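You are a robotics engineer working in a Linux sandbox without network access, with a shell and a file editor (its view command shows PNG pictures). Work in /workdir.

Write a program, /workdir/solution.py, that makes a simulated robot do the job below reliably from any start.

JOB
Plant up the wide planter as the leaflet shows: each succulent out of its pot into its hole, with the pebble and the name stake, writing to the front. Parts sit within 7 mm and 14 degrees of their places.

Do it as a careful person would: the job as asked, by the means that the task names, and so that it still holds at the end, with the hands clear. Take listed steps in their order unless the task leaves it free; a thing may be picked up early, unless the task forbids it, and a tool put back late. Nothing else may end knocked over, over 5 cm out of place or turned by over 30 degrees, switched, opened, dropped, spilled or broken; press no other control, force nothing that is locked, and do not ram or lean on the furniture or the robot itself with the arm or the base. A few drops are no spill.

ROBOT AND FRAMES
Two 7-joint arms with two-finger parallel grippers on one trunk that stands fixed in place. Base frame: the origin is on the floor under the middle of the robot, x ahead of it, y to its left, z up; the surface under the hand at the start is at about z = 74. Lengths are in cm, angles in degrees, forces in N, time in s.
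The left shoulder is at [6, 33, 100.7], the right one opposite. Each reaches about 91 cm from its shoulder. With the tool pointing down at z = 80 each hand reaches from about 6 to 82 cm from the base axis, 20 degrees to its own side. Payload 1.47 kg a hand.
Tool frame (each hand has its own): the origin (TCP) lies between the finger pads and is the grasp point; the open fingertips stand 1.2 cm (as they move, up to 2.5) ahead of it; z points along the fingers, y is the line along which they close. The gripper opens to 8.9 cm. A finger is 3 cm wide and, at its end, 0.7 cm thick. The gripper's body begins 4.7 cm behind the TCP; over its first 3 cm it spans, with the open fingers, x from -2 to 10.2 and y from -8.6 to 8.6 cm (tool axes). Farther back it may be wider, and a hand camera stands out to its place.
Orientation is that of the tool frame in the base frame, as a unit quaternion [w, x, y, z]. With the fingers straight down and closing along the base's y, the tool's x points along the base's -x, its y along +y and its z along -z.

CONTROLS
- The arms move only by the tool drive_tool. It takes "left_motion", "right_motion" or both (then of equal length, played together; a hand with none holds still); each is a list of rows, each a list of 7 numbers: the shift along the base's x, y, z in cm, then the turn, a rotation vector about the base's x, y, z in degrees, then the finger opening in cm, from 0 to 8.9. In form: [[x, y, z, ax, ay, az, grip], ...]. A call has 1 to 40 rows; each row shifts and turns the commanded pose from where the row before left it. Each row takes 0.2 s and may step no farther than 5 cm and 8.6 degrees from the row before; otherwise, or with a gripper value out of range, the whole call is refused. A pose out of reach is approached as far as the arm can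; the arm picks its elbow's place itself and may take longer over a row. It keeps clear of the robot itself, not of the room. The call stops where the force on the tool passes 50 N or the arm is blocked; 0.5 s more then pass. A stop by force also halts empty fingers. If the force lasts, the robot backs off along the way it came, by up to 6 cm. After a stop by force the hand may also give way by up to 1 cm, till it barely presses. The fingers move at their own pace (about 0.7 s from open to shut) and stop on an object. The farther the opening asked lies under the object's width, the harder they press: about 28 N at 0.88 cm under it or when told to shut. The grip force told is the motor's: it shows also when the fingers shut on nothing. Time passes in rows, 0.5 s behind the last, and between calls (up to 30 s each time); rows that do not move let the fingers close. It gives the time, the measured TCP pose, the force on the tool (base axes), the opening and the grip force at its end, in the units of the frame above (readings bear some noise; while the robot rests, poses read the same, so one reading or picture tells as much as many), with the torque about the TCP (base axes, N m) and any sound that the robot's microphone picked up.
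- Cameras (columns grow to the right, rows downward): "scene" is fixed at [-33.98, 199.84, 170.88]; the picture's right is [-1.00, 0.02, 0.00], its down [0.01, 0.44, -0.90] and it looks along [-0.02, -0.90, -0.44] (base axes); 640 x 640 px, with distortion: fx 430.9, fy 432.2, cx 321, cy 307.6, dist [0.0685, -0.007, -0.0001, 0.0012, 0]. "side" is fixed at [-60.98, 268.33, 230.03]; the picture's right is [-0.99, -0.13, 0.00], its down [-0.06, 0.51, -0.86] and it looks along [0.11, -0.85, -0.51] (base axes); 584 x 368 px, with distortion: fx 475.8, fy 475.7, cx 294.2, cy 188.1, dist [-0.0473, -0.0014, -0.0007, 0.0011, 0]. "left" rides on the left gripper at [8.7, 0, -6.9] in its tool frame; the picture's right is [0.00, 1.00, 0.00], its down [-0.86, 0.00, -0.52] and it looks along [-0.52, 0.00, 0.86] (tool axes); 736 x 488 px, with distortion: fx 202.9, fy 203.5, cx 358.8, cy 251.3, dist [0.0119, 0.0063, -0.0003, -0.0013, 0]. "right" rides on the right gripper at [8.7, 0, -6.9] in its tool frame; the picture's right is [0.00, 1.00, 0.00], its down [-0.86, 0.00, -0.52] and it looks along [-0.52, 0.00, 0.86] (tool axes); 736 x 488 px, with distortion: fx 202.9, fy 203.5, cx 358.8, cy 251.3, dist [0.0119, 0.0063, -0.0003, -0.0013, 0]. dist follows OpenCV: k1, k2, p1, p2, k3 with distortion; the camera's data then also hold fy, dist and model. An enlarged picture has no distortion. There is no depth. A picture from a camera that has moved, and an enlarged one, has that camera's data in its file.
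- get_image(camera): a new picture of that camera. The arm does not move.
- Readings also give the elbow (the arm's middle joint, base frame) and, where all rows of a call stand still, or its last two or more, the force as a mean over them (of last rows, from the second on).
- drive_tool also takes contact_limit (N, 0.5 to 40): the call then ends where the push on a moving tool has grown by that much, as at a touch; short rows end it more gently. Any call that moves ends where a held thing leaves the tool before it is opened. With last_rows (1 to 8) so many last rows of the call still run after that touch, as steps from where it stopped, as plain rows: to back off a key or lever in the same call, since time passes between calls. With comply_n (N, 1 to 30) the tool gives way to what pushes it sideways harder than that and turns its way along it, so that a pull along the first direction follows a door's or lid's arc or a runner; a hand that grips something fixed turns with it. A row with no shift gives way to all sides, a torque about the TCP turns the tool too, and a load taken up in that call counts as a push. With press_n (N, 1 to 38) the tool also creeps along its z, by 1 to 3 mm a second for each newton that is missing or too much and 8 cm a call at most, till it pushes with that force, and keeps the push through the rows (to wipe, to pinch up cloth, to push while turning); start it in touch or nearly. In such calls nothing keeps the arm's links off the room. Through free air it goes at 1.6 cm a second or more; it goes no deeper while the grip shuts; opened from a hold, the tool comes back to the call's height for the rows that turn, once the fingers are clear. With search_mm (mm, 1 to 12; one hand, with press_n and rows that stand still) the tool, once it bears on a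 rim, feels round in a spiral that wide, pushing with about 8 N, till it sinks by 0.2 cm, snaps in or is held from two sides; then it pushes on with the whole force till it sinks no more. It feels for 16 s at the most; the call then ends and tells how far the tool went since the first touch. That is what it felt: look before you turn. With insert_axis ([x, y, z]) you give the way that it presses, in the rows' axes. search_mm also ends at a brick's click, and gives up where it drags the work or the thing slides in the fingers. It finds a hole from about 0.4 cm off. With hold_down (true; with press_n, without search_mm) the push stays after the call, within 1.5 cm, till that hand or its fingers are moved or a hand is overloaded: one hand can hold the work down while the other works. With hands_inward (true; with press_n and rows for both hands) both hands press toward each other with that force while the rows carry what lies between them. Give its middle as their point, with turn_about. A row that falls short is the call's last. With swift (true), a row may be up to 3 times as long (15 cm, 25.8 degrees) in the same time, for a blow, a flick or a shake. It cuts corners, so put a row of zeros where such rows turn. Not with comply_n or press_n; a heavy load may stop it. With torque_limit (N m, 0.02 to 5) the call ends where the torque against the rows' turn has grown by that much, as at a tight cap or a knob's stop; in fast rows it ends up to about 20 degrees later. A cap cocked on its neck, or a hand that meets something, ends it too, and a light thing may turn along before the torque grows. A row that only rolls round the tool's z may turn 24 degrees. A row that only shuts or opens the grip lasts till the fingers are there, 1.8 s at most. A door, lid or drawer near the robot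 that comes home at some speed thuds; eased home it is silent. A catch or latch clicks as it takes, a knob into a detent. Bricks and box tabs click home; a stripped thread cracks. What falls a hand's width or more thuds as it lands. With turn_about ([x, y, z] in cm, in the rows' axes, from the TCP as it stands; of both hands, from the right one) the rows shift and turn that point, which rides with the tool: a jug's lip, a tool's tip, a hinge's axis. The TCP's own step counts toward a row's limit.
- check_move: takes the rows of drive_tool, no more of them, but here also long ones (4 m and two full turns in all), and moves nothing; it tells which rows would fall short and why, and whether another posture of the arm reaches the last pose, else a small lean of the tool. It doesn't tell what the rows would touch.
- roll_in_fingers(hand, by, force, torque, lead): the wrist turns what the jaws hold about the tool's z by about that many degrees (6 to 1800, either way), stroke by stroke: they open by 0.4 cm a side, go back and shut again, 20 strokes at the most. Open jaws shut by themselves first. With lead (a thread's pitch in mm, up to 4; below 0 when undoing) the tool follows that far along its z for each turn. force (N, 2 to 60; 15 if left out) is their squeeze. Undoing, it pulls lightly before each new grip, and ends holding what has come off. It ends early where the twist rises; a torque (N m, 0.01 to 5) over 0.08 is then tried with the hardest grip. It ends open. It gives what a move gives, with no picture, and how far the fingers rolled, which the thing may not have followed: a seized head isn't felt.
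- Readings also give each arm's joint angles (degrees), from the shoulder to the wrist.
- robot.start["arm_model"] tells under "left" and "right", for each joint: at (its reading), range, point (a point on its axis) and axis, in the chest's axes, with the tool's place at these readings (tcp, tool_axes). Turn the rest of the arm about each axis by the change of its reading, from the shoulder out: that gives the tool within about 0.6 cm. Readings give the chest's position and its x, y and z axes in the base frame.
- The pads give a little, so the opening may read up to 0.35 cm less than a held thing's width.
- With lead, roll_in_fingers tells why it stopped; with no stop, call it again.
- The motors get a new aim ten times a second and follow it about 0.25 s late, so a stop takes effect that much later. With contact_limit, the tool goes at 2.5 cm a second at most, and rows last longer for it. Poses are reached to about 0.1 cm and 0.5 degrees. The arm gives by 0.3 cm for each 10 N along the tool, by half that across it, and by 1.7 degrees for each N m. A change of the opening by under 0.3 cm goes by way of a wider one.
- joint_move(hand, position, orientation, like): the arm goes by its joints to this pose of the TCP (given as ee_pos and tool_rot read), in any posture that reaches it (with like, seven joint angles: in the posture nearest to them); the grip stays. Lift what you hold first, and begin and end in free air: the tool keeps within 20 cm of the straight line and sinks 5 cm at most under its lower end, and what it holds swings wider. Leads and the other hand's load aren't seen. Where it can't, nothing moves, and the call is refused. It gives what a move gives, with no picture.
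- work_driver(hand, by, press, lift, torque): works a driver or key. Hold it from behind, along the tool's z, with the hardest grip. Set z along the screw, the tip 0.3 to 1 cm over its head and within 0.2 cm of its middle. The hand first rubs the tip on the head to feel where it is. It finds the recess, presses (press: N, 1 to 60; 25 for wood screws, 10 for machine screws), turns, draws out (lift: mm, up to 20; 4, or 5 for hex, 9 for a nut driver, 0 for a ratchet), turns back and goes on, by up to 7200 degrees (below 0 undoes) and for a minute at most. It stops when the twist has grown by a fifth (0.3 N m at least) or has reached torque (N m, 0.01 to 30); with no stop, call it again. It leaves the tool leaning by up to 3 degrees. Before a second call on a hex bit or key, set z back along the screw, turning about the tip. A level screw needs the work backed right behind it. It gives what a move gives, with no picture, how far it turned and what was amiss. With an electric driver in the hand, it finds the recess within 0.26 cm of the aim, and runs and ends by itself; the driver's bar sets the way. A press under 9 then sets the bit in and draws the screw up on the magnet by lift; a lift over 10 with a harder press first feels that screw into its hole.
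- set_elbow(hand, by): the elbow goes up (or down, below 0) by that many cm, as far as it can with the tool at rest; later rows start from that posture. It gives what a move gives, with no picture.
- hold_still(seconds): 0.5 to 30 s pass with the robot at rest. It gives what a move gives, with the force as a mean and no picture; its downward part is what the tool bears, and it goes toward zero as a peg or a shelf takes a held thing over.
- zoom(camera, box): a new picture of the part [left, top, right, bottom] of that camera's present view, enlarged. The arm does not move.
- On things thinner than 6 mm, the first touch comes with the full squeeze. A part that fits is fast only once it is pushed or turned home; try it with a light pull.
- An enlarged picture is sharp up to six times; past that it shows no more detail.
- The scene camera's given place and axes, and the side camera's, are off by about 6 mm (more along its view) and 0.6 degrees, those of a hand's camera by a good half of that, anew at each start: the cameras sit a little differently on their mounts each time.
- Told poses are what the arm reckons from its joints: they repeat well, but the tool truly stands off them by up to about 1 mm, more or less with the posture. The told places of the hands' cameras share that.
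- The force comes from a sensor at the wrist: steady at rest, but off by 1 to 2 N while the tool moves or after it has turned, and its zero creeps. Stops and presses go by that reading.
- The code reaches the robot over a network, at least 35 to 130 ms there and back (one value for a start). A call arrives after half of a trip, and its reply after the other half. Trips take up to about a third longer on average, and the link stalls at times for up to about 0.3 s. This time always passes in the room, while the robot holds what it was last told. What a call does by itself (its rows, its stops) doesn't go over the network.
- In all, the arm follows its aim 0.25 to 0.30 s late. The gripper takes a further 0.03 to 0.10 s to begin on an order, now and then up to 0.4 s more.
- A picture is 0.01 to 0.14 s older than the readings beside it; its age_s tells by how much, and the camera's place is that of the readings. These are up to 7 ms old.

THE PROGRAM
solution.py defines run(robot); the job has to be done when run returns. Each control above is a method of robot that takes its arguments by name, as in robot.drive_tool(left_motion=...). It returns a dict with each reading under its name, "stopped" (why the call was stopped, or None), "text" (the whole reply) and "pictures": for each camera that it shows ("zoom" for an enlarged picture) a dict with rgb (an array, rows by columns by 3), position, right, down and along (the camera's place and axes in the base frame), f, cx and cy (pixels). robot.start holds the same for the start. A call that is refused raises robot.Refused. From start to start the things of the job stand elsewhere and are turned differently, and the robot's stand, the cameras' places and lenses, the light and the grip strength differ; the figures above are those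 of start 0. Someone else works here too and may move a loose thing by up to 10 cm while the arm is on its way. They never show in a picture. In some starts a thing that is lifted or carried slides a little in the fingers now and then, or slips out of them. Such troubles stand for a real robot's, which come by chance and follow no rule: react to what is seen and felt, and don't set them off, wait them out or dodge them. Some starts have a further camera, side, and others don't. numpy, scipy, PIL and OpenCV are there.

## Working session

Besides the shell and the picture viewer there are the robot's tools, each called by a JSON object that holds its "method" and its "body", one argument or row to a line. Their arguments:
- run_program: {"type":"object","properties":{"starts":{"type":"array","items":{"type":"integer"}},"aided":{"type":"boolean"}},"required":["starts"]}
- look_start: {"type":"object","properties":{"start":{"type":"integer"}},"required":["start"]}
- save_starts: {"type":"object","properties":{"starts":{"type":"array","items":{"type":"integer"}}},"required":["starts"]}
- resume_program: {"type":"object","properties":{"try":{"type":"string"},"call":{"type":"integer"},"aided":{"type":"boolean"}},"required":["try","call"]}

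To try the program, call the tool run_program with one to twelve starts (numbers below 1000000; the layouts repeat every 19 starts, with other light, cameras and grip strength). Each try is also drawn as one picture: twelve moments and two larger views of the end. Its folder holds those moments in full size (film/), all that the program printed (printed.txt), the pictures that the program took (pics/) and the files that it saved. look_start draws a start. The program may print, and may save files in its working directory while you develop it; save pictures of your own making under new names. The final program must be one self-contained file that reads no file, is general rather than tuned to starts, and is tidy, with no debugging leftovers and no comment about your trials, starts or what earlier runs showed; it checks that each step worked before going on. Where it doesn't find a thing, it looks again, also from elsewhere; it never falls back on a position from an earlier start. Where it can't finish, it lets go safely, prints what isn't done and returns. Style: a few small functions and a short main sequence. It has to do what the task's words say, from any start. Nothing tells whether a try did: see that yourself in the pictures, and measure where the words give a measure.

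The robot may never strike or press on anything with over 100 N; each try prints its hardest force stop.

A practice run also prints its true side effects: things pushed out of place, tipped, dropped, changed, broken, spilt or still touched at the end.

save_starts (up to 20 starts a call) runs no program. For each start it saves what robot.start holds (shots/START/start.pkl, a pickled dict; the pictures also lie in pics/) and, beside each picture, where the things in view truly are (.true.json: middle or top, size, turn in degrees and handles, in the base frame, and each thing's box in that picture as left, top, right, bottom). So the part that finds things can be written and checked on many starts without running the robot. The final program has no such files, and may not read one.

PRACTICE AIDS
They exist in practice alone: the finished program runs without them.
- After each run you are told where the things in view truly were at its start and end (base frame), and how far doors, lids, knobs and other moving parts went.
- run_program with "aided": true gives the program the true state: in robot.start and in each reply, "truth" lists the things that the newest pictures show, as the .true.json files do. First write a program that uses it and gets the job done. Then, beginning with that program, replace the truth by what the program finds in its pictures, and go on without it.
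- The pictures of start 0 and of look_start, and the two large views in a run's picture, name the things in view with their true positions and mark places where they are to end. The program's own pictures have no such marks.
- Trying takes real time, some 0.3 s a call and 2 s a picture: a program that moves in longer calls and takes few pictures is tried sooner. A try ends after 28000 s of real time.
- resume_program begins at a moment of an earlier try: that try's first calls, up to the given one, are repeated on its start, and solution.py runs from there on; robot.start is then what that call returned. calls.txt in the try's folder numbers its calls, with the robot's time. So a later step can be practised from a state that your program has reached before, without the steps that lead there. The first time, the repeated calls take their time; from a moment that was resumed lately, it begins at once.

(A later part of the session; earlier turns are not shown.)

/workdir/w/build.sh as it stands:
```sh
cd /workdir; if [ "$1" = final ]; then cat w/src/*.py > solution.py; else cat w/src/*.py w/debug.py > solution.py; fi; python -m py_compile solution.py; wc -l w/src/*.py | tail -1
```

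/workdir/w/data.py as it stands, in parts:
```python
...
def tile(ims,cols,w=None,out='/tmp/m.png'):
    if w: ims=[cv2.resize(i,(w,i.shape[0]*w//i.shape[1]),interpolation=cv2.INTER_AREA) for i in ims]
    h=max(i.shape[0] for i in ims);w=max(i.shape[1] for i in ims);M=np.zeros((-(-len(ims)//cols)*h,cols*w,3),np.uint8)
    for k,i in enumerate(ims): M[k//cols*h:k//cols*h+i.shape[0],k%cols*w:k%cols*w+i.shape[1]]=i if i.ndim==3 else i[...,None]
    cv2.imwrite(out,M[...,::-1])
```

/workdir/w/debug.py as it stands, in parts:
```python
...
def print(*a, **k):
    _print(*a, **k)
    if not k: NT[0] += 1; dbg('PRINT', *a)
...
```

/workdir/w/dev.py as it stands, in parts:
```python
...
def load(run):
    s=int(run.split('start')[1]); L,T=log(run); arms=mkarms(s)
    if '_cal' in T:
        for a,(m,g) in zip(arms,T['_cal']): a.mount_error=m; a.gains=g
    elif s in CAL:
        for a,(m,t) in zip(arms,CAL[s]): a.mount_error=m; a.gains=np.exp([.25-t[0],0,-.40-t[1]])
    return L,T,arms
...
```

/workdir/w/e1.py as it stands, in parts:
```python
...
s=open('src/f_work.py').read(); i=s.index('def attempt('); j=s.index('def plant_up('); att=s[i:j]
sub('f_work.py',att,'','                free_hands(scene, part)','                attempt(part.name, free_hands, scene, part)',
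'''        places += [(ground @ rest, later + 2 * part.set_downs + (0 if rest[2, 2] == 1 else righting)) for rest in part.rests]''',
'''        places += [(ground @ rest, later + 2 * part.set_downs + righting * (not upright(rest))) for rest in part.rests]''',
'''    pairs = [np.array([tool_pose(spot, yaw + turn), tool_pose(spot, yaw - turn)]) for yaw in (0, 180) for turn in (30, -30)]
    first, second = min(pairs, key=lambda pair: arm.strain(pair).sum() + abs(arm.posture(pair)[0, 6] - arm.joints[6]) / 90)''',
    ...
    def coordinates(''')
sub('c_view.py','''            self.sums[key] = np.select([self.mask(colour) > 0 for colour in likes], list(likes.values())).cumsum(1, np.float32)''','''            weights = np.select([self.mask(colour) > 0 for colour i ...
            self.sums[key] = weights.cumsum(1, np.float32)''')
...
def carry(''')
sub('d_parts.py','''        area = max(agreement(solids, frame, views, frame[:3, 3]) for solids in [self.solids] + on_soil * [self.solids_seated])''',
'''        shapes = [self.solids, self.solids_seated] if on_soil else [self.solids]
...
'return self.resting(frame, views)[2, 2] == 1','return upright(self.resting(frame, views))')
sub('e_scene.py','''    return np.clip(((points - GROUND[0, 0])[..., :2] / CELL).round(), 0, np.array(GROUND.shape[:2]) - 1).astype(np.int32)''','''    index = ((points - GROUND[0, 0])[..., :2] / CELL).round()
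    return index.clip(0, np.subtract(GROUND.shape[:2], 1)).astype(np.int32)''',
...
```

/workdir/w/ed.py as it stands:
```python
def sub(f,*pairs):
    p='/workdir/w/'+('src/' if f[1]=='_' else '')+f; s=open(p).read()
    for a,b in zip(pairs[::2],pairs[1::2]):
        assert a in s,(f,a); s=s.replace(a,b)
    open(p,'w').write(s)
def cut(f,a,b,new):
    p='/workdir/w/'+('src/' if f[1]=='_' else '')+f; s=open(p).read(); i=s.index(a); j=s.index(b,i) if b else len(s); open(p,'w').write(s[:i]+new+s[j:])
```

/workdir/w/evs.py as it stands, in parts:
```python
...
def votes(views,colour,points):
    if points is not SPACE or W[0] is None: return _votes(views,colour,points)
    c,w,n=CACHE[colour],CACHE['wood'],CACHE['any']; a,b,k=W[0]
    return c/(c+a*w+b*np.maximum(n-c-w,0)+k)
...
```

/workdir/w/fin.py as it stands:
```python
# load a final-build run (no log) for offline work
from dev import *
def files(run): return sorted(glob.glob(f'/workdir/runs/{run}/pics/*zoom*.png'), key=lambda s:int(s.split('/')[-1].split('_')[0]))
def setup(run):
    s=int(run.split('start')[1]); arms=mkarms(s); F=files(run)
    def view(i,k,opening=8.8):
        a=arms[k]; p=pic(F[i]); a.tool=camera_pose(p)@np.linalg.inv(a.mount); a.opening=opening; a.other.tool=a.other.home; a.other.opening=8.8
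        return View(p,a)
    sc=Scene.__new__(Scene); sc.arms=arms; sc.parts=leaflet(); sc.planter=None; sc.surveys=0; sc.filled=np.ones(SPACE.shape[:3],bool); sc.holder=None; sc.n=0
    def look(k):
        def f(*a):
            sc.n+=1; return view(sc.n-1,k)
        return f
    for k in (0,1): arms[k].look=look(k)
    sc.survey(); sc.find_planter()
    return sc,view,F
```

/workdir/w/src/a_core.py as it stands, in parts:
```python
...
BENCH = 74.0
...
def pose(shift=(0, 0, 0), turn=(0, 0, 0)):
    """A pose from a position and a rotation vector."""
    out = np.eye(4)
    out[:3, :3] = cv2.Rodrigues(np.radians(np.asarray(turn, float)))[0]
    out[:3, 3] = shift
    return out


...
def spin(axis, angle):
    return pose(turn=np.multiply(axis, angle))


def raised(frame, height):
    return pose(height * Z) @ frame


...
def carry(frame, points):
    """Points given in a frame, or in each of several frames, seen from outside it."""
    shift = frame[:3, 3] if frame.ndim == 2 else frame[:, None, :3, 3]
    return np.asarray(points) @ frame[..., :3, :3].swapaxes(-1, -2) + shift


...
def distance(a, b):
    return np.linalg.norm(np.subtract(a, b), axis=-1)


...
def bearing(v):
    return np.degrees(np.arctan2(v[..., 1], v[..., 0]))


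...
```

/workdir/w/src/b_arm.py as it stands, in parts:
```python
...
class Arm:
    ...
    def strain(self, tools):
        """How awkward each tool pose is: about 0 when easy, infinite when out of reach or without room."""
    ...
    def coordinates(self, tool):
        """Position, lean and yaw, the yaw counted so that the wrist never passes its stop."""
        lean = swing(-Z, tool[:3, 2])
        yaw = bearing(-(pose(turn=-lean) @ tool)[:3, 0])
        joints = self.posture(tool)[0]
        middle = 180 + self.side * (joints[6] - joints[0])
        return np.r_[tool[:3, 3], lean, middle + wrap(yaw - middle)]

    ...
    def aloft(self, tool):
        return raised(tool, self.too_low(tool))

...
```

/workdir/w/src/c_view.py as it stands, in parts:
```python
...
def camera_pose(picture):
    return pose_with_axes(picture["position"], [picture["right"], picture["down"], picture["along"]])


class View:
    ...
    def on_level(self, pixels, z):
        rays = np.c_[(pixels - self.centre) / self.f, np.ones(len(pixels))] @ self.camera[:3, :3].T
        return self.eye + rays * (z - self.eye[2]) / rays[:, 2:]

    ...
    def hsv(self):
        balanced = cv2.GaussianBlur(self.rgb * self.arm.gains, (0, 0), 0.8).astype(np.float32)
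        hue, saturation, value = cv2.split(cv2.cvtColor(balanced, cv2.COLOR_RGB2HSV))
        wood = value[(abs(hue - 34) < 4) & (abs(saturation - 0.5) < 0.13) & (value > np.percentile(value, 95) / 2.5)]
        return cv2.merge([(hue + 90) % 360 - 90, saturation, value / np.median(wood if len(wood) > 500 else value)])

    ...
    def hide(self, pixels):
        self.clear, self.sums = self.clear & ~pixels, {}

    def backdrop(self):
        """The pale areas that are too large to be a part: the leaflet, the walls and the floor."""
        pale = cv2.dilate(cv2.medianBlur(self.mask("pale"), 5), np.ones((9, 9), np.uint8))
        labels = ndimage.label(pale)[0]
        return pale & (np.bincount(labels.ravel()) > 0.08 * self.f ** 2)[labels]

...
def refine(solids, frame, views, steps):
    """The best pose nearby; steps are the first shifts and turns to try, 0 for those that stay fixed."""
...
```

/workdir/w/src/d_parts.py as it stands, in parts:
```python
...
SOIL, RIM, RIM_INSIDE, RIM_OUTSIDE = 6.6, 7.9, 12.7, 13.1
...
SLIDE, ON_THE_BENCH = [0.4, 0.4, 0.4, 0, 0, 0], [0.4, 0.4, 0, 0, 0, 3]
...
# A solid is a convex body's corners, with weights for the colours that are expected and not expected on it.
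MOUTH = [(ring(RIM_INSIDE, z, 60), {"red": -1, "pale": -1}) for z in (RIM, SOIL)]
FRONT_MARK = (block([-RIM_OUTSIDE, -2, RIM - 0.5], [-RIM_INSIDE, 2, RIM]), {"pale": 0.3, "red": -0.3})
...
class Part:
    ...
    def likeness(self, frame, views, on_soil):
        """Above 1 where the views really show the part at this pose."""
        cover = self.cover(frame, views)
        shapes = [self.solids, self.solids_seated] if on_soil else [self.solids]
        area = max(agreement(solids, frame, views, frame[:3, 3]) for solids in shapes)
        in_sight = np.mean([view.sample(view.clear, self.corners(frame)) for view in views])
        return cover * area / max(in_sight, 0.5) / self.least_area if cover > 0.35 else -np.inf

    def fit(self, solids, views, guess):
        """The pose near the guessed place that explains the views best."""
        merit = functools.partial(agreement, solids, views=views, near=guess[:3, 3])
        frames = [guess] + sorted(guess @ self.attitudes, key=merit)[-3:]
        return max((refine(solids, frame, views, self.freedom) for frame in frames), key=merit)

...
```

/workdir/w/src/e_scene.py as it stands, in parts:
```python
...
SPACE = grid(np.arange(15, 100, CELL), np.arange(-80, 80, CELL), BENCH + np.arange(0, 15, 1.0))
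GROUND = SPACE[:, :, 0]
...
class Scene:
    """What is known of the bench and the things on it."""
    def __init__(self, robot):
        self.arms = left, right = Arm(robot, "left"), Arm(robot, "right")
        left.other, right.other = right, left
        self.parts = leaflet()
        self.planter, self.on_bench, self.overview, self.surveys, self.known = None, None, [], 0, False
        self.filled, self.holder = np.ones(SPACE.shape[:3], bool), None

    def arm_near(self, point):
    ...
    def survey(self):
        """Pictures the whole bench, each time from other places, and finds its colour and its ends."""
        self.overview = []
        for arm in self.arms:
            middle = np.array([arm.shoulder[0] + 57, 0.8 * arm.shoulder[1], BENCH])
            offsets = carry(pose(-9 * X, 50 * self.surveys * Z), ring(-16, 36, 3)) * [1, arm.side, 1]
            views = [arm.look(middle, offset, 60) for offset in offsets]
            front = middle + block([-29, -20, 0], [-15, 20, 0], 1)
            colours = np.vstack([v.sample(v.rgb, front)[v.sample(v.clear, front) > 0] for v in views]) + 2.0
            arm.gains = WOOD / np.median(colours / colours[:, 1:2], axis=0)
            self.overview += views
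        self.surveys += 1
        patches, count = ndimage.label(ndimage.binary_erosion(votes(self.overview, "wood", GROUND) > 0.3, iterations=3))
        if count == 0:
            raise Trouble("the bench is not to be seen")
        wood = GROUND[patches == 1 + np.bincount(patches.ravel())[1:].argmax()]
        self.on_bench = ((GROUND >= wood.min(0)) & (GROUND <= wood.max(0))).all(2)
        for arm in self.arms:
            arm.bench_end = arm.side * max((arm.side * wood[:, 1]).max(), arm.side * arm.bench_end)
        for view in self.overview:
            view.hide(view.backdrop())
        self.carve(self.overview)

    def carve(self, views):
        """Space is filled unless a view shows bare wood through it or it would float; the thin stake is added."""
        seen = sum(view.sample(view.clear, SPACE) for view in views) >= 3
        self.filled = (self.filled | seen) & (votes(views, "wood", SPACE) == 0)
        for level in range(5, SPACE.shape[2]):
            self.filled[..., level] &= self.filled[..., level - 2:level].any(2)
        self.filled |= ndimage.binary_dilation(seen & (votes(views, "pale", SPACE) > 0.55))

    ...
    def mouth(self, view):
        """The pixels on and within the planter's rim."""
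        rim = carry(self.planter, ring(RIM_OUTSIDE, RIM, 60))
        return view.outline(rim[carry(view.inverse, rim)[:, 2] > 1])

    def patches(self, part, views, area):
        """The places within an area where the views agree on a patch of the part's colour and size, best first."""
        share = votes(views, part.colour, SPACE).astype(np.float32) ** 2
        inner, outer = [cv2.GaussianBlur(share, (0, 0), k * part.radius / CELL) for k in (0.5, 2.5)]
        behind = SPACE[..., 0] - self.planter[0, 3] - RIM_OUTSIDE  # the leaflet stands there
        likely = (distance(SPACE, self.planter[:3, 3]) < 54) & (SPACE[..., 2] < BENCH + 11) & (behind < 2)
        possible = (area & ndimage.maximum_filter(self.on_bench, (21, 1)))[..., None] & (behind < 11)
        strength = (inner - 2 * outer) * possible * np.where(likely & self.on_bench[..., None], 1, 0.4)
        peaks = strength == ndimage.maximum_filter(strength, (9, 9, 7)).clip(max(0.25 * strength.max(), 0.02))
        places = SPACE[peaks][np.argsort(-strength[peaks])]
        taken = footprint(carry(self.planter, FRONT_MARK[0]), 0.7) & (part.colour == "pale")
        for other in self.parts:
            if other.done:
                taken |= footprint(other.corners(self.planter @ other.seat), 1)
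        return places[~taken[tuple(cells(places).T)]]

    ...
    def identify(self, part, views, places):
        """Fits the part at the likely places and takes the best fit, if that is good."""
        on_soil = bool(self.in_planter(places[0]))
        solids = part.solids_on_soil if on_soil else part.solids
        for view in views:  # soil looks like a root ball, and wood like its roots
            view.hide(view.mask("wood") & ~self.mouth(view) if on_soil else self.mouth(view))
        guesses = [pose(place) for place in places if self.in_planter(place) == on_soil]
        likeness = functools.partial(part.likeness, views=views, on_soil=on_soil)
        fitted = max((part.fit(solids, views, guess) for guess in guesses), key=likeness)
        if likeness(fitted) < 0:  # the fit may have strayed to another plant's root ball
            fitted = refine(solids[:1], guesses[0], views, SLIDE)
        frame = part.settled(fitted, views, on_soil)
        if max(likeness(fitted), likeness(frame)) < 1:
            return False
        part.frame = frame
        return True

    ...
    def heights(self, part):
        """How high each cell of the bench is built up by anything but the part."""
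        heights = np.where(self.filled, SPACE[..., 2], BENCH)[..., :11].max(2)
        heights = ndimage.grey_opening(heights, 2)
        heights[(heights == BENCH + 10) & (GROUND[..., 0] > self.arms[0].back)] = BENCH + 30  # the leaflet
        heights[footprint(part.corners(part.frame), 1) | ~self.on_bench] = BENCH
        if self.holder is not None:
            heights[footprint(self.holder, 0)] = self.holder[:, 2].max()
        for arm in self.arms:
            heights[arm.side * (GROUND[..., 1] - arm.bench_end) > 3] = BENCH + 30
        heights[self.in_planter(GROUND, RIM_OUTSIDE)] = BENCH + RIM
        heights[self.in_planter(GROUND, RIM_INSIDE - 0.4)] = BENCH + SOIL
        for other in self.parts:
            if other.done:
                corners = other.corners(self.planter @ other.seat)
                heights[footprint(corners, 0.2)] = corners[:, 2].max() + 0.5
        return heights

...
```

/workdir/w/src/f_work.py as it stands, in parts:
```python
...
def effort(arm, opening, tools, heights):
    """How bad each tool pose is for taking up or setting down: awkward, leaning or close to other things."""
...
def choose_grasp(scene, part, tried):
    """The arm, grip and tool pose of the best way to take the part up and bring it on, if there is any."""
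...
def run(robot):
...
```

View /tmp/m2.png

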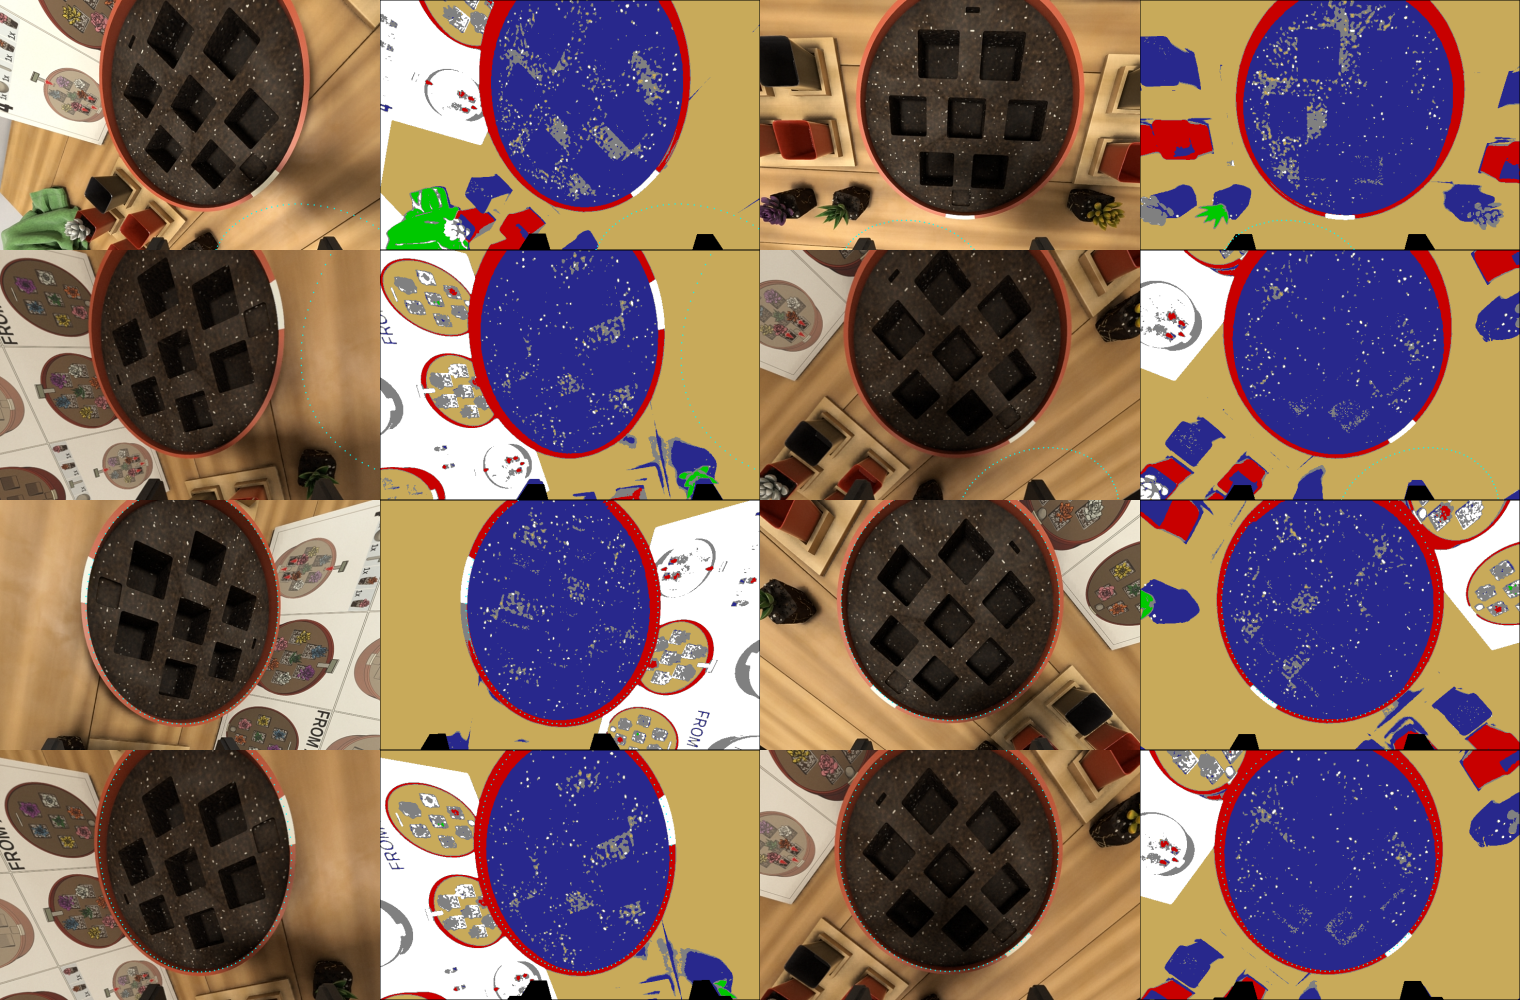

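```bash
cd /workdir/w; nproc; cat evp.py; cat > t.py <<'E'
from fin import *
import multiprocessing as mp
def chk(s,views):
    m=s.planter.copy(); mid=s.arms[0].back-RIM_OUTSIDE-7
    M=[(c,{"red":-1,"pale":-1,"wood":-1}) for c,_ in MOUTH]
    c=np.array([round((mid-59.5)/5)*5+59.5, round((np.mean([v.on_level(v.size[None]/2,80.6)[0,1] for v in views])-3.5)/5)*5+3.5,74])
    g=refine(M,pose(c+[1.5,-1.2,0]),views,[0.4,0.4,0,0,0,0]); g=refine(M+[FRONT_MARK],g@spin(Z,1),views,ON_THE_BENCH)
    w=ndimage.binary_erosion(votes(s.overview,"wood",GROUND)>0.3,iterations=3)
    s.out=(c[:2],(m[:3,3]-c)[:2],round(bearing(m[:3,0]),1),(g[:3,3]-c)[:2],round(bearing(g[:3,0]),1),(GROUND[s.on_bench].min(0)-c)[:2],(GROUND[s.on_bench].max(0)-c)[:2]),(w*150+s.on_bench*100).astype(np.uint8)
Scene.check_planter=chk
def one(run): return setup(run)[0].out
if __name__=='__main__':
    cv2.setNumThreads(1)
    R=[r.split('/')[-1] for r in sorted(glob.glob('/workdir/runs/06[56]_*'))]; O=mp.Pool(2).map(one,R,1)
    for r,o in zip(R,O): print(r[9:],*o[0])
    tile([o[1] for o in O],4)
E
time python t.py
```

```text
2
from dev import *
import multiprocessing as mp
RUNS=[r.split('/')[-1] for k in ('032','033','034','035','042','044','049','050','053','058') for r in sorted(glob.glob(f'/workdir/runs/{k}_*'))]
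if len(sys.argv)>2: RUNS=sys.argv[2:]
def one(run):
    try: L,T,arms=load(run)
    except Exception as e: return run,None
    if T.get('_planter') is None: return run,None
    s=Scene.__new__(Scene); s.arms=arms; s.planter=T['_planter']; s.parts=leaflet(); c=s.planter[:3,3]; s.holder=None
    s.on_bench=(GROUND[...,0]>c[0]-36)&(abs(GROUND[...,1]-c[1])<61); s.filled=np.ones(SPACE.shape[:3],bool)
    s.overview=ov=[mkview(l,arms) for l in L[:6]]
    for v in ov: v.hide(v.backdrop())
    out={}
    for p in s.parts[:7]:
        idx=[i for i,l in enumerate(L) if l['part']==p.name and l['tag']=='pick_up' and 'F' in l]
        if not idx: continue
        i=idx[0]; F=L[i]['F']
        if p.name[0] in 'wnr':
            pl=s.patches(p,ov,True); rank=np.flatnonzero(distance(pl[:,:2],F[:2,3])<3.5)
            vs=[mkview(l,arms) for l in L[i-4:i]]
            for v in vs: v.hide(v.backdrop()&~s.mouth(v))
            pl=s.patches(p,vs,distance(GROUND[...,:2],F[:2,3])<9)[:3]
            ok=len(pl)>0 and s.identify(p,vs,pl); G=p.frame if ok else F
            out[p.name[0]]=(int(rank[0]) if len(rank) else -1, round(float(p.likeness(G,vs,False)),1), round(float(distance(G[:3,3],F[:3,3])),1) if ok else 'X')
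        p.frame=F; s.take_off_map(p); p.done=True
    return run,out
if __name__=='__main__':
    cv2.setNumThreads(1)
    R=dict(mp.Pool(2).map(one,RUNS,1)); pickle.dump(R,open(sys.argv[1],'wb'))
    for k,v in R.items():
        if v: print(k[9:],str(v).replace("'",'').replace(' ',''),end=' | ')
287 [59.5  3.5] [-0.09  0.01] 0.1 [-0.09  0.01] 0.2 [-40.  -60.5] [37.5 62. ]
288 [59.5  8.5] [-0.01 -0.13] -0.0 [-0.01 -0.13] 0.0 [-40. -61.] [38.5 61. ]
289 [64.5 -1.5] [-0.06  0.07] 0.2 [-0.06  0.07] 0.2 [-40.5 -65. ] [33.5 60.5]
290 [59.5  8.5] [0.01 0.04] 0.2 [0.01 0.04] 0.4 [-40. -61.] [37.  60.5]
291 [69.5  8.5] [-0.04 -0.06] 0.0 [-0.05 -0.06] 0.0 [-40.  -60.5] [28.5 62. ]
292 [59.5  3.5] [-0.08 -0.08] 0.1 [-0.07 -0.08] 0.2 [-39.5 -62. ] [38.5 60.5]
293 [64.5 -6.5] [-0.08  0.2 ] 0.2 [-0.08  0.2 ] 0.2 [-40.5 -60.5] [33.5 63.5]
294 [ 69.5 -11.5] [-0.03 -0.  ] -0.0 [-0.04  0.  ] 0.4 [-39.5 -60.5] [28.5 61. ]
295 [59.5 -6.5] [-0.    0.08] 1.1 [-0.02  0.05] 0.8 [-40.5 -63. ] [38.5 61. ]
296 [64.5 -6.5] [-0.2   0.17] -0.0 [-0.22  0.18] -0.2 [-41.  -60.5] [33.5 59.5]
297 [69.5 -1.5] [-0.04 -0.03] 0.1 [-0.04 -0.03] 0.2 [-40.5 -62. ] [28.5 62. ]
298 [59.5  8.5] [-0.11 -0.08] -0.0 [-0.12 -0.09] 0.0 [-40.5 -61. ] [37.5 69.5]
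15307 [69.5 -1.5] [-0.02  0.03] 0.2 [-0.02  0.03] 0.3 [-39.5 -60. ] [28.5 60.5]
25308 [59.5 -6.5] [-0.    0.08] 0.2 [0.01 0.09] 0.7 [-39.5 -60. ] [37.5 61. ]
299 [69.5 -6.5] [-0.02 -0.01] 0.1 [-0.02 -0.01] -0.4 [-39.5 -60.5] [28.5 60.5]
300 [69.5  8.5] [-0.11  0.13] 0.4 [-0.11  0.13] 0.4 [-39.5 -60.5] [28.5 60. ]
301 [64.5  3.5] [ 0.14 -0.06] -0.2 [ 0.13 -0.04] -0.0 [-42.5 -61. ] [33.5 60. ]
302 [64.5  3.5] [-26.99   7.09] 180.0 [-0.   -0.09] -0.1 [-39.5 -60. ] [33.5 61.5]
303 [59.5 -6.5] [-0.12  0.02] 0.1 [-0.12  0.01] 0.1 [-39.5 -61. ] [38.  60.5]
304 [59.5 -6.5] [-0.15  0.18] 0.3 [-0.16  0.17] 0.9 [-39.5 -60.5] [37.5 60. ]
305 [59.5  3.5] [-0.02  0.01] -0.1 [-0.02  0.01] -0.1 [-40.5 -60.5] [37.5 64. ]
35309 [59.5  3.5] [-0.01 -0.03] 0.2 [-0.01 -0.03] 0.2 [-40. -61.] [38.5 61.5]
45310 [69.5 -6.5] [-0.   -0.07] -0.0 [-0.   -0.07] 0.1 [-39.  -59.5] [28.5 60. ]
5306 [59.5  8.5] [-0.16 -0.04] -0.1 [-0.16 -0.04] -0.1 [-40.  -60.5] [36.5 69.5]
real	1m47.971s
user	3m16.347s
sys	0m14.916s
```

View /tmp/m.png

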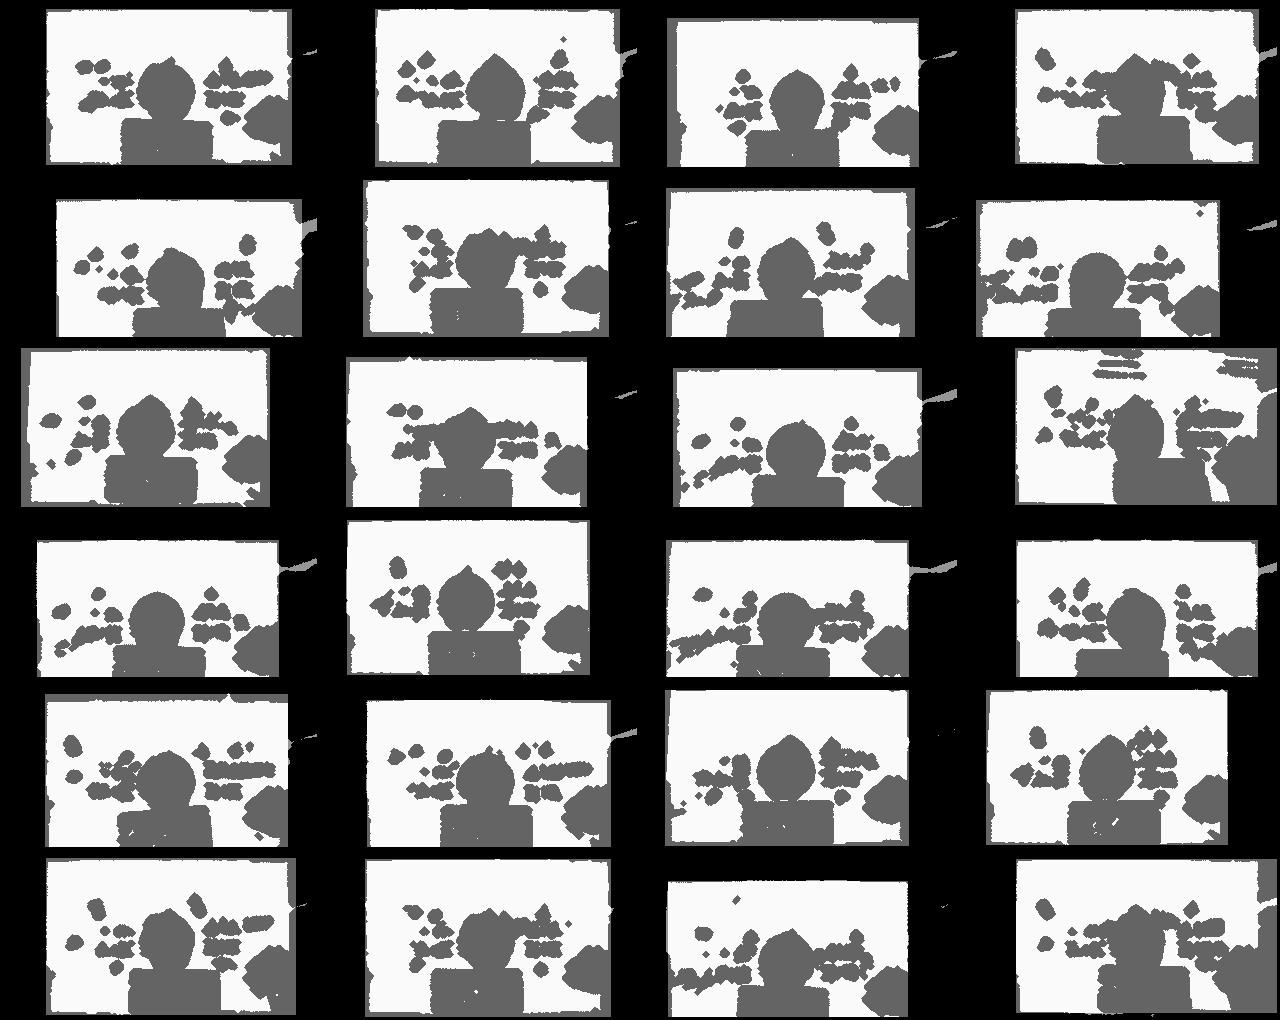

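```bash
cd /workdir/w; python - <<'E'
from ed import *
sub('d_parts.py', '{"red": -1, "pale": -1}) for z in (RIM, SOIL)]', '{"red": -1, "pale": -1, "wood": -1}) for z in (RIM, SOIL)]')
sub('c_view.py', '''        wood = value[(abs(hue - 34)''', '''        saturation[(self.rgb[..., 0] > 248) & (abs(saturation - 0.28) < 0.06)] = 0.34  # overexposed wood seems pale
        wood = value[(abs(hue - 34)''')
sub('e_scene.py', '''        possible = (area & ndimage.maximum_filter(self.on_bench, (21, 1)))[..., None] & (behind < 11)
''', '''        possible = (area & ndimage.maximum_filter(self.on_bench, (21, 1)))[..., None] & ((behind < 11) | low)
''', '''        likely = (distance(SPACE, self.planter[:3, 3]) < 54) & (SPACE[..., 2] < BENCH + 11) & (behind < 2)
''', '''        likely = (distance(SPACE, self.planter[:3, 3]) < 54) & (SPACE[..., 2] < BENCH + 11) & (behind < 2)
        low = SPACE[..., 2] < BENCH + part.foot + 1
''', '''        if max(likeness(fitted), likeness(frame)) < 1:
''', '''        if max(likeness(fitted), likeness(frame)) < 1 - 0.2 * part.vain_searches:
''')
E
cat > t.py <<'E'
from fin import *
import multiprocessing as mp
def one(run):
    sc,view,F=setup(run); c=sc.planter[:3,3]; out=[]
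    J=[json.load(open(f[:-4]+'.json')) for f in F]
    wide=[i for i,j in enumerate(J) if j['f']<215 and j['position'][2]>106]
    for i0 in [i for i in wide if all(i+k in wide for k in range(6)) and i-1 not in wide]:
        sc.n=i0; vs=[view(i0+k,k//3) for k in range(6)]; r=[]
        for it,th in (3,0),(3,.25),(2,.25),(1,.3):
            pa,n=ndimage.label(ndimage.binary_erosion(votes(vs,"wood",GROUND)>0.3,iterations=it)); w=pa==1+np.bincount(pa.ravel())[1:].argmax()
            ro,co=[w.sum(a,keepdims=True) for a in (1,0)]; g=GROUND[(ro>th*ro.max())&(co>th*co.max())]
            r.append('%5.1f %5.1f %4.1f %4.1f'%(g[:,0].min()-c[0],g[:,1].min()-c[1],g[:,0].max()-c[0],g[:,1].max()-c[1]))
        out.append(f'{run[9:]} {i0:3d} '+' | '.join(r))
        if run[9:]=='303' and i0>127:
            sc.survey(); p=sc.parts[-1]
            for q in sc.parts[:-1]: q.done=True
            pl=sc.patches(p,sc.overview,True); out[-1]+=' pink %s %s'%(np.flatnonzero(distance(pl[:,:2],[90,-39])<6),len(pl))
    if run[9:]=='303':
        p=sc.parts[-1]; vs=[view(i,1) for i in range(128,132)]
        for v in vs: v.hide(v.backdrop()&~sc.mouth(v))
        pl=sc.patches(p,vs,distance(GROUND[...,:2],[90,-39])<9)[:3]; out.append(str((pl,len(pl) and sc.identify(p,vs,pl),p.frame)))
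    if run[9:]=='301':
        p=sc.parts[6]; P=np.array([59.8,-27.1,76.0])
        for i in 70,168:
            vs=[view(j,1) for j in range(i,i+4)]
            for v in vs: v.hide(v.backdrop()&~sc.mouth(v))
            G=p.fit(p.solids,vs,pose(P)); out.append(str((G[:3,3],p.likeness(G,vs,False))))
    return out
if __name__=='__main__':
    cv2.setNumThreads(1)
    R=['066_start301','066_start303','066_start302','065_start287','065_start289','065_start296','065_start298','065_start294']
    for o in mp.Pool(2).map(one,R,1): print('\n'.join(o))
E
time python t.py
```

```text
301   0 -40.6 -60.4 33.4 62.1 | -39.6 -60.4 33.4 60.6 | -40.1 -60.9 33.9 61.1 | -40.6 -61.4 34.4 61.6
301  78 -48.1 -60.9 33.4 74.6 | -39.6 -60.4 33.4 64.1 | -40.1 -60.9 33.9 68.6 | -40.6 -61.4 34.4 62.6
301 100 -46.1 -60.4 33.4 74.6 | -39.6 -60.4 33.4 74.6 | -40.1 -60.9 33.9 75.1 | -40.6 -61.4 34.4 75.6
301 126 -39.6 -60.9 33.4 60.6 | -39.1 -60.4 33.4 60.6 | -39.6 -60.9 33.9 61.1 | -40.1 -61.4 34.4 61.6
301 140 -40.1 -61.4 33.4 61.1 | -39.6 -60.4 33.4 60.6 | -40.1 -60.9 33.9 61.1 | -40.6 -61.4 34.4 61.6
301 158 -42.1 -61.4 33.4 74.6 | -39.1 -60.4 33.4 60.6 | -39.6 -60.9 33.9 61.1 | -40.1 -61.4 34.4 61.6
(array([ 59.92, -27.24,  76.25]), np.float64(1.4495905197560544))
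(array([ 59.94, -27.23,  76.19]), np.float64(1.5113561835992058))
303   0 -39.4 -60.0 37.6 60.5 | -39.4 -60.0 37.1 60.5 | -39.9 -60.5 37.6 61.0 | -40.4 -61.0 38.1 61.5
303  32 -42.9 -60.5 37.6 84.5 | -39.4 -60.0 37.1 60.5 | -39.9 -60.5 37.6 61.0 | -40.4 -61.0 38.1 61.5
303  73 -39.4 -60.5 37.6 61.0 | -39.4 -60.0 37.1 60.5 | -39.9 -60.5 37.6 61.0 | -40.4 -61.0 38.1 61.5
303 132 -39.4 -60.0 37.6 60.5 | -39.4 -60.0 37.1 60.5 | -39.9 -60.5 37.6 61.0 | -40.4 -61.0 38.1 61.5 pink [0] 6
303 150 -39.4 -60.5 37.6 60.5 | -39.4 -60.5 37.1 60.5 | -39.9 -60.5 37.6 61.0 | -40.4 -61.0 38.1 61.5 pink [0] 8
303 168 -39.4 -60.5 37.6 62.0 | -39.4 -60.0 37.1 60.5 | -39.9 -60.5 37.6 61.0 | -40.4 -61.0 38.1 83.5 pink [0] 7
303 190 -39.4 -60.5 37.6 61.5 | -39.4 -60.0 37.1 60.5 | -39.9 -60.5 37.6 61.0 | -40.4 -61.0 38.1 61.5 pink [0] 5
303 216 -39.9 -60.5 37.1 60.5 | -39.4 -60.5 37.1 60.5 | -39.9 -61.0 37.6 61.0 | -40.4 -61.5 38.1 61.5 pink [0] 7
303 238 -39.4 -60.5 37.6 60.5 | -39.4 -60.0 37.1 60.5 | -39.9 -60.5 37.6 61.0 | -40.4 -61.0 38.1 61.5 pink [0] 6
303 256 -39.9 -60.5 37.6 61.0 | -39.4 -60.0 37.1 60.5 | -39.9 -60.5 37.6 61.0 | -40.4 -61.0 38.1 61.5 pink [0] 3
303 286 -39.4 -60.0 37.1 60.5 | -39.4 -60.0 37.1 60.5 | -39.9 -60.5 37.6 61.0 | -40.4 -61.0 38.1 61.5 pink [0] 4
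303 296 -39.4 -60.5 37.6 60.5 | -39.4 -60.5 37.1 60.5 | -39.9 -61.0 37.6 61.0 | -40.4 -61.5 38.1 61.5 pink [0] 7
(array([[ 89.5, -41. ,  77. ],
       [ 94. , -41. ,  74. ]]), True, array([[  0.13,   0.77,   0.63,  88.9 ],
       [ -0.07,   0.64,  -0.77, -40.99],
       [ -0.99,   0.05,   0.13,  76.87],
       [  0.  ,   0.  ,   0.  ,   1.  ]]))
302   0 -40.0 -62.4 33.5 74.6 | -39.5 -60.4 33.5 60.6 | -40.0 -60.9 34.0 61.1 | -40.5 -61.4 34.5 61.6
302  14 -48.0 -60.4 33.5 74.6 | -39.5 -60.4 33.5 61.1 | -40.0 -60.9 34.0 61.6 | -40.5 -60.9 34.5 61.6
287   0 -39.9 -60.5 37.6 62.0 | -39.4 -60.0 37.1 60.5 | -39.9 -60.5 37.6 61.0 | -40.4 -61.0 38.1 61.5
289   0 -39.4 -60.6 33.6 61.9 | -38.9 -60.1 33.6 60.4 | -39.4 -60.6 34.1 60.9 | -39.9 -61.1 34.6 61.4
296   0 -41.3 -60.2 33.7 60.3 | -39.3 -59.7 33.7 60.3 | -39.8 -60.2 34.2 60.8 | -40.3 -60.7 34.7 61.3
296 107 -40.3 -60.2 33.7 61.8 | -39.3 -59.7 33.7 60.3 | -39.8 -60.2 34.2 60.8 | -40.3 -60.7 34.7 61.3
298   0 -39.4 -60.9 37.6 69.6 | -39.4 -60.4 37.1 60.6 | -39.9 -60.9 37.6 61.1 | -40.4 -61.4 38.1 61.6
294   0 -39.5 -60.0 28.5 60.5 | -39.5 -60.0 27.5 60.5 | -40.0 -60.5 29.0 61.0 | -40.5 -61.0 29.5 61.5
real	0m49.214s
user	1m26.278s
sys	0m8.535s
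```

```bash
cd /workdir/w; python - <<'E'
from ed import *
sub('e_scene.py', '''GROUND) > 0.3, iterations=3))''', '''GROUND) > 0.3, iterations=2))''',
'''        wood = GROUND[patches == 1 + np.bincount(patches.ravel())[1:].argmax()]
''', '''        largest = patches == 1 + np.bincount(patches.ravel())[1:].argmax()
        rows, columns = largest.sum(1, keepdims=True), largest.sum(0)
        wood = GROUND[(rows > rows.max() / 4) & (columns > columns.max() / 4)]
''')
E
cat > t.py <<'E'
from fin import *
ims=[]
for n in 'scene','side':
    p=pic(f'/workdir/runs/066_start303/pics/000_{n}.png'); C=np.linalg.inv(camera_pose(p)); k=3 if n=='scene' else 4
    im=cv2.resize(p['rgb'],None,fx=k,fy=k,interpolation=cv2.INTER_CUBIC)
    K=np.array([[p['f'],0,p['cx']],[0,p['fy'],p['cy']],[0,0,1]])
    def pr(P): return tuple((cv2.projectPoints(carry(C,np.array([P],float)),np.zeros(3),np.zeros(3),K,p['dist'])[0].ravel()*k).astype(int).tolist())
    for x in (69.5,79.5,89.5,99.5):
        for z in (74,104,114,124,134):
            cv2.circle(im,pr([x,-68,z]),3,(255,0,0),-1)
    ims.append(im[:900,:750] if n=='scene' else im[100:1000,300:1050])
tile(ims,2)
sc,view,F=setup('066_start303'); p=sc.parts[-1]
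for q in sc.parts[:-1]: q.done=True
sc.n=132; sc.survey(); vs=[view(i,1) for i in range(128,132)]
for v in vs: v.hide(v.backdrop()&~sc.mouth(v))
sc.carve(vs); sc.identify(p,vs,sc.patches(p,vs,distance(GROUND[...,:2],[90,-39])<9)[:3])
for a in sc.arms: a.tool=a.home
r=choose_grasp(sc,p,[])
if r: print(r[0].name,r[1].width,r[0].coordinates(r[2]),effort(r[0],r[1].opening,r[2][None],sc.heights(p)),r[0].strain(r[2][None]),r[0].strain(r[0].aloft(raised(r[2],5))[None]))
else: print(None)
H=sc.heights(p); cv2.imwrite('/tmp/m2.png',cv2.resize(((H-74)*18).clip(0,255).astype(np.uint8),None,fx=3,fy=3,interpolation=0))
E
time python t.py
```

```text
right 4.2 [ 84.88 -36.28  77.84 -22.03 -23.6    0.   129.12] [2.01] [0.75] [0.87]
real	0m16.785s
user	0m16.211s
sys	0m1.328s
```

View /tmp/m.png

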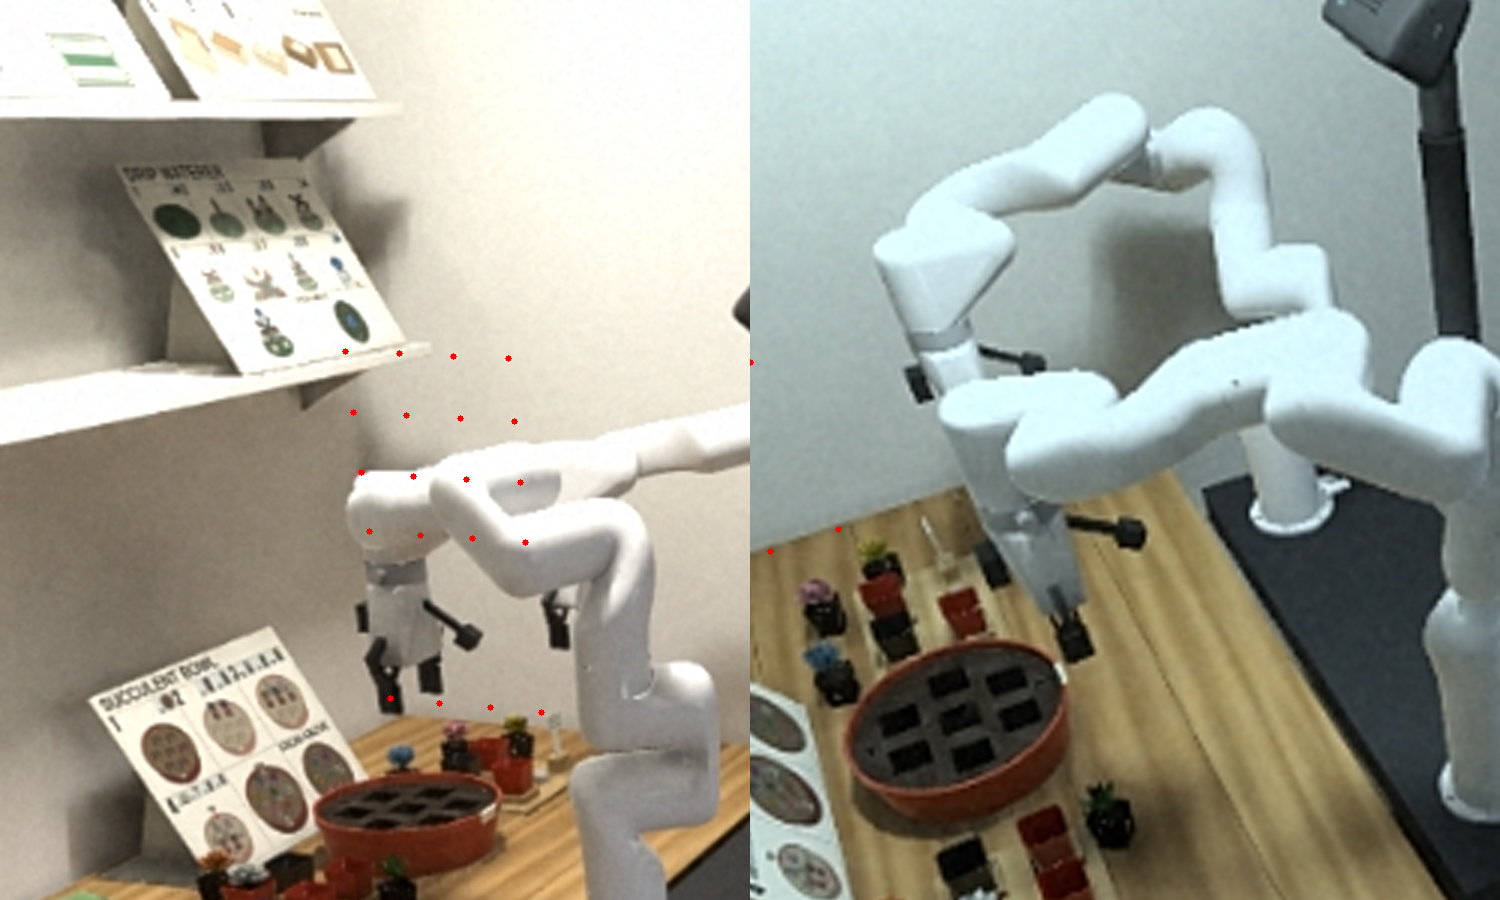

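View /tmp/m2.png

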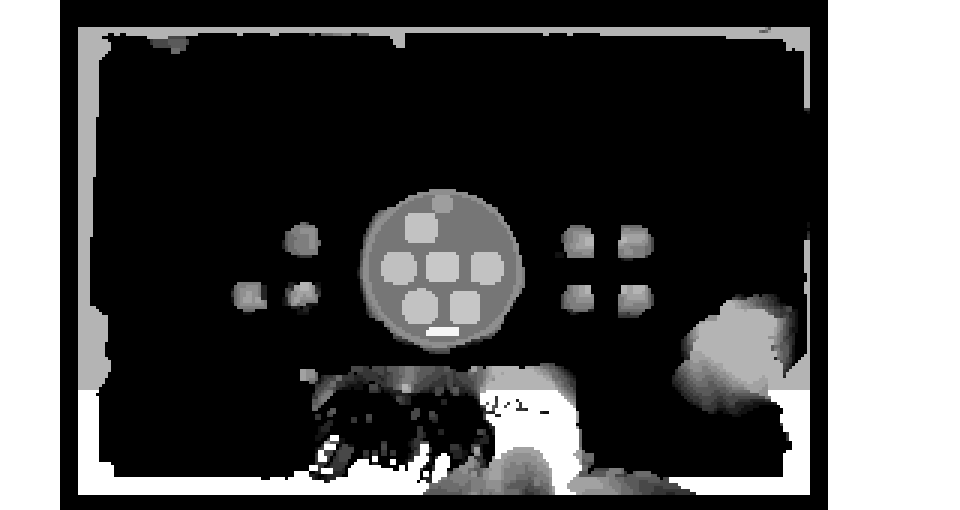

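```bash
cd /workdir/w; python - <<'E'
from ed import *
sub('e_scene.py', '''        self.on_bench = ((GROUND >= wood.min(0)) & (GROUND <= wood.max(0))).all(2)
''', '''        self.on_bench = ((GROUND >= wood.min(0)) & (GROUND <= wood.max(0))).all(2)
        self.bulky = ndimage.grey_opening(self.on_bench & ~largest, (21, 41))
''', '''        self.filled, self.holder = np.ones(SPACE.shape[:3], bool), None
''', '''        self.filled, self.bulky, self.holder = np.ones(SPACE.shape[:3], bool), None, None
''', '''        heights[(heights == BENCH + 10) & (GROUND[..., 0] > self.arms[0].back)] = BENCH + 30  # the leaflet
''', '''        at_the_back = GROUND[..., 0] > self.arms[0].back
        heights[at_the_back & (self.bulky | (heights == BENCH + 10))] = BENCH + 30  # the leaflet and the wall
''')
E
sed -i '2,11d' t.py; python t.py; cat exp8.py; cd ..; sh w/build.sh; sed -n 505,519p runs/066_start303/calls.txt | tr '\n' ';'; grep zoom runs/066_start303/calls.txt | sed -n 128,130p
```

```text
LIMIT[:] = 1500, 5
DROP = {}
def _run(robot):
    scene = restore(robot, '053_start227', range(4))
    for a in scene.arms: a.set_grip(OPEN)
    scene.survey()
    install(scene, scene.parts[4])
 1320 total
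505 924.3 s joint_move;506 925.8 s drive_tool;507 925.9 s zoom;508 929.1 s joint_move;509 931.2 s joint_move;510 931.4 s zoom;511 933.9 s joint_move;512 934.0 s zoom;513 935.6 s joint_move;514 935.7 s zoom;515 940.3 s joint_move;516 941.9 s joint_move;517 944.1 s joint_move;518 945.5 s joint_move;519 947.6 s drive_tool;498 908.9 s zoom
507 925.9 s zoom
510 931.4 s zoomTraceback (most recent call last):
  File "/workdir/w/t.py", line 2, in <module>
    tile(ims,2)
         ^^^
NameError: name 'ims' is not defined
```

View /tmp/m2.png

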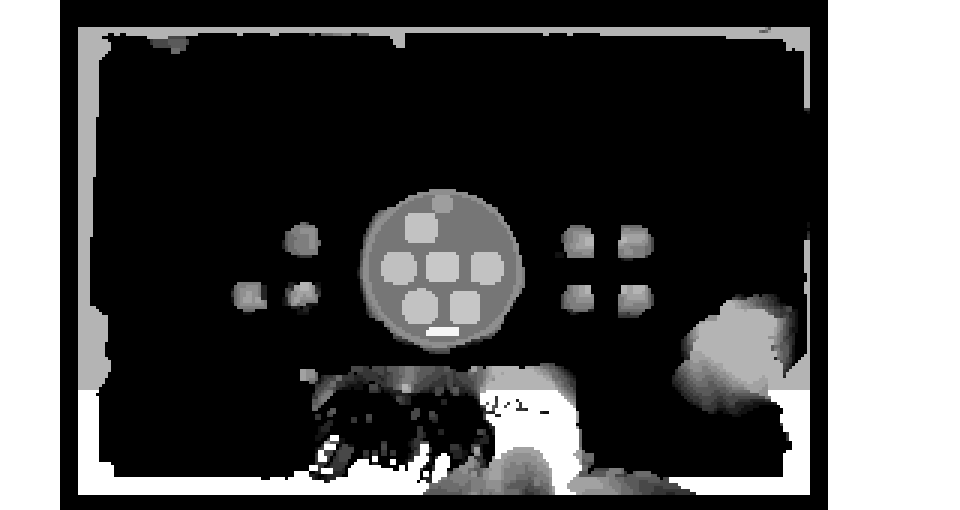

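```bash
cd /workdir/w; sed -i '2d' t.py; cat >> t.py <<'E'
pickle.dump(([],{'_cal':[(a.mount_error,a.gains) for a in sc.arms],'_planter':sc.planter}),open('/workdir/w/log303.pkl','wb'))
E
python t.py; cat drop.py
```

```text
right 4.2 [ 84.88 -36.28  77.84 -22.03 -23.6    0.   129.12] [62.06] [0.75] [0.87]

_bring = bring
def bring(scene, part, arm, *hold):
    d = DROP.get(part.name[:4]) and DROP[part.name[:4]].pop(0)
    if d:
        goal = arm.aloft(arm.tool); goal[:2, 3] = scene.planter[:2, 3] + d[:2]
        if len(d) > 2: goal = turned(goal, d[2])
        if len(d) > 3: goal[2, 3] = d[3]
        if np.isfinite(arm.strain(goal[None])[0]):
            arm.travel(goal); arm.set_grip(7); arm.set_grip(0); arm.snap(goal[:3, 3] - 12 * Z, 20)
            dbg('DROPPED', T[part.name]); NT[0] -= 1; raise Trouble('dropped')
    _bring(scene, part, arm, *hold)
def restore(robot, run, done):
    scene = Scene(robot); L0, T0 = pickle.load(open(f'/workdir/runs/{run}/log.pkl', 'rb'))
    scene.planter, scene.known = T0['_planter'], True
    for a, (m, g) in zip(scene.arms, T0['_cal']):
        a.mount_error, a.gains, a.back = m, g, scene.planter[0, 3] + 20
        if robot.start[a.name + '_finger_force'] > 10: a.grip, a.overhang = 0, 8
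    for i in done: scene.parts[i].done = True
    return scene
def install(scene, part):
    tried = []
    for _ in range(MOVES):
        if not part.done and part.vain_searches < 1:
            attempt(part.name, advance, scene, part, tried)
            attempt(part.name, free_hands, scene, part)
    dbg(T.get(part.name))
```

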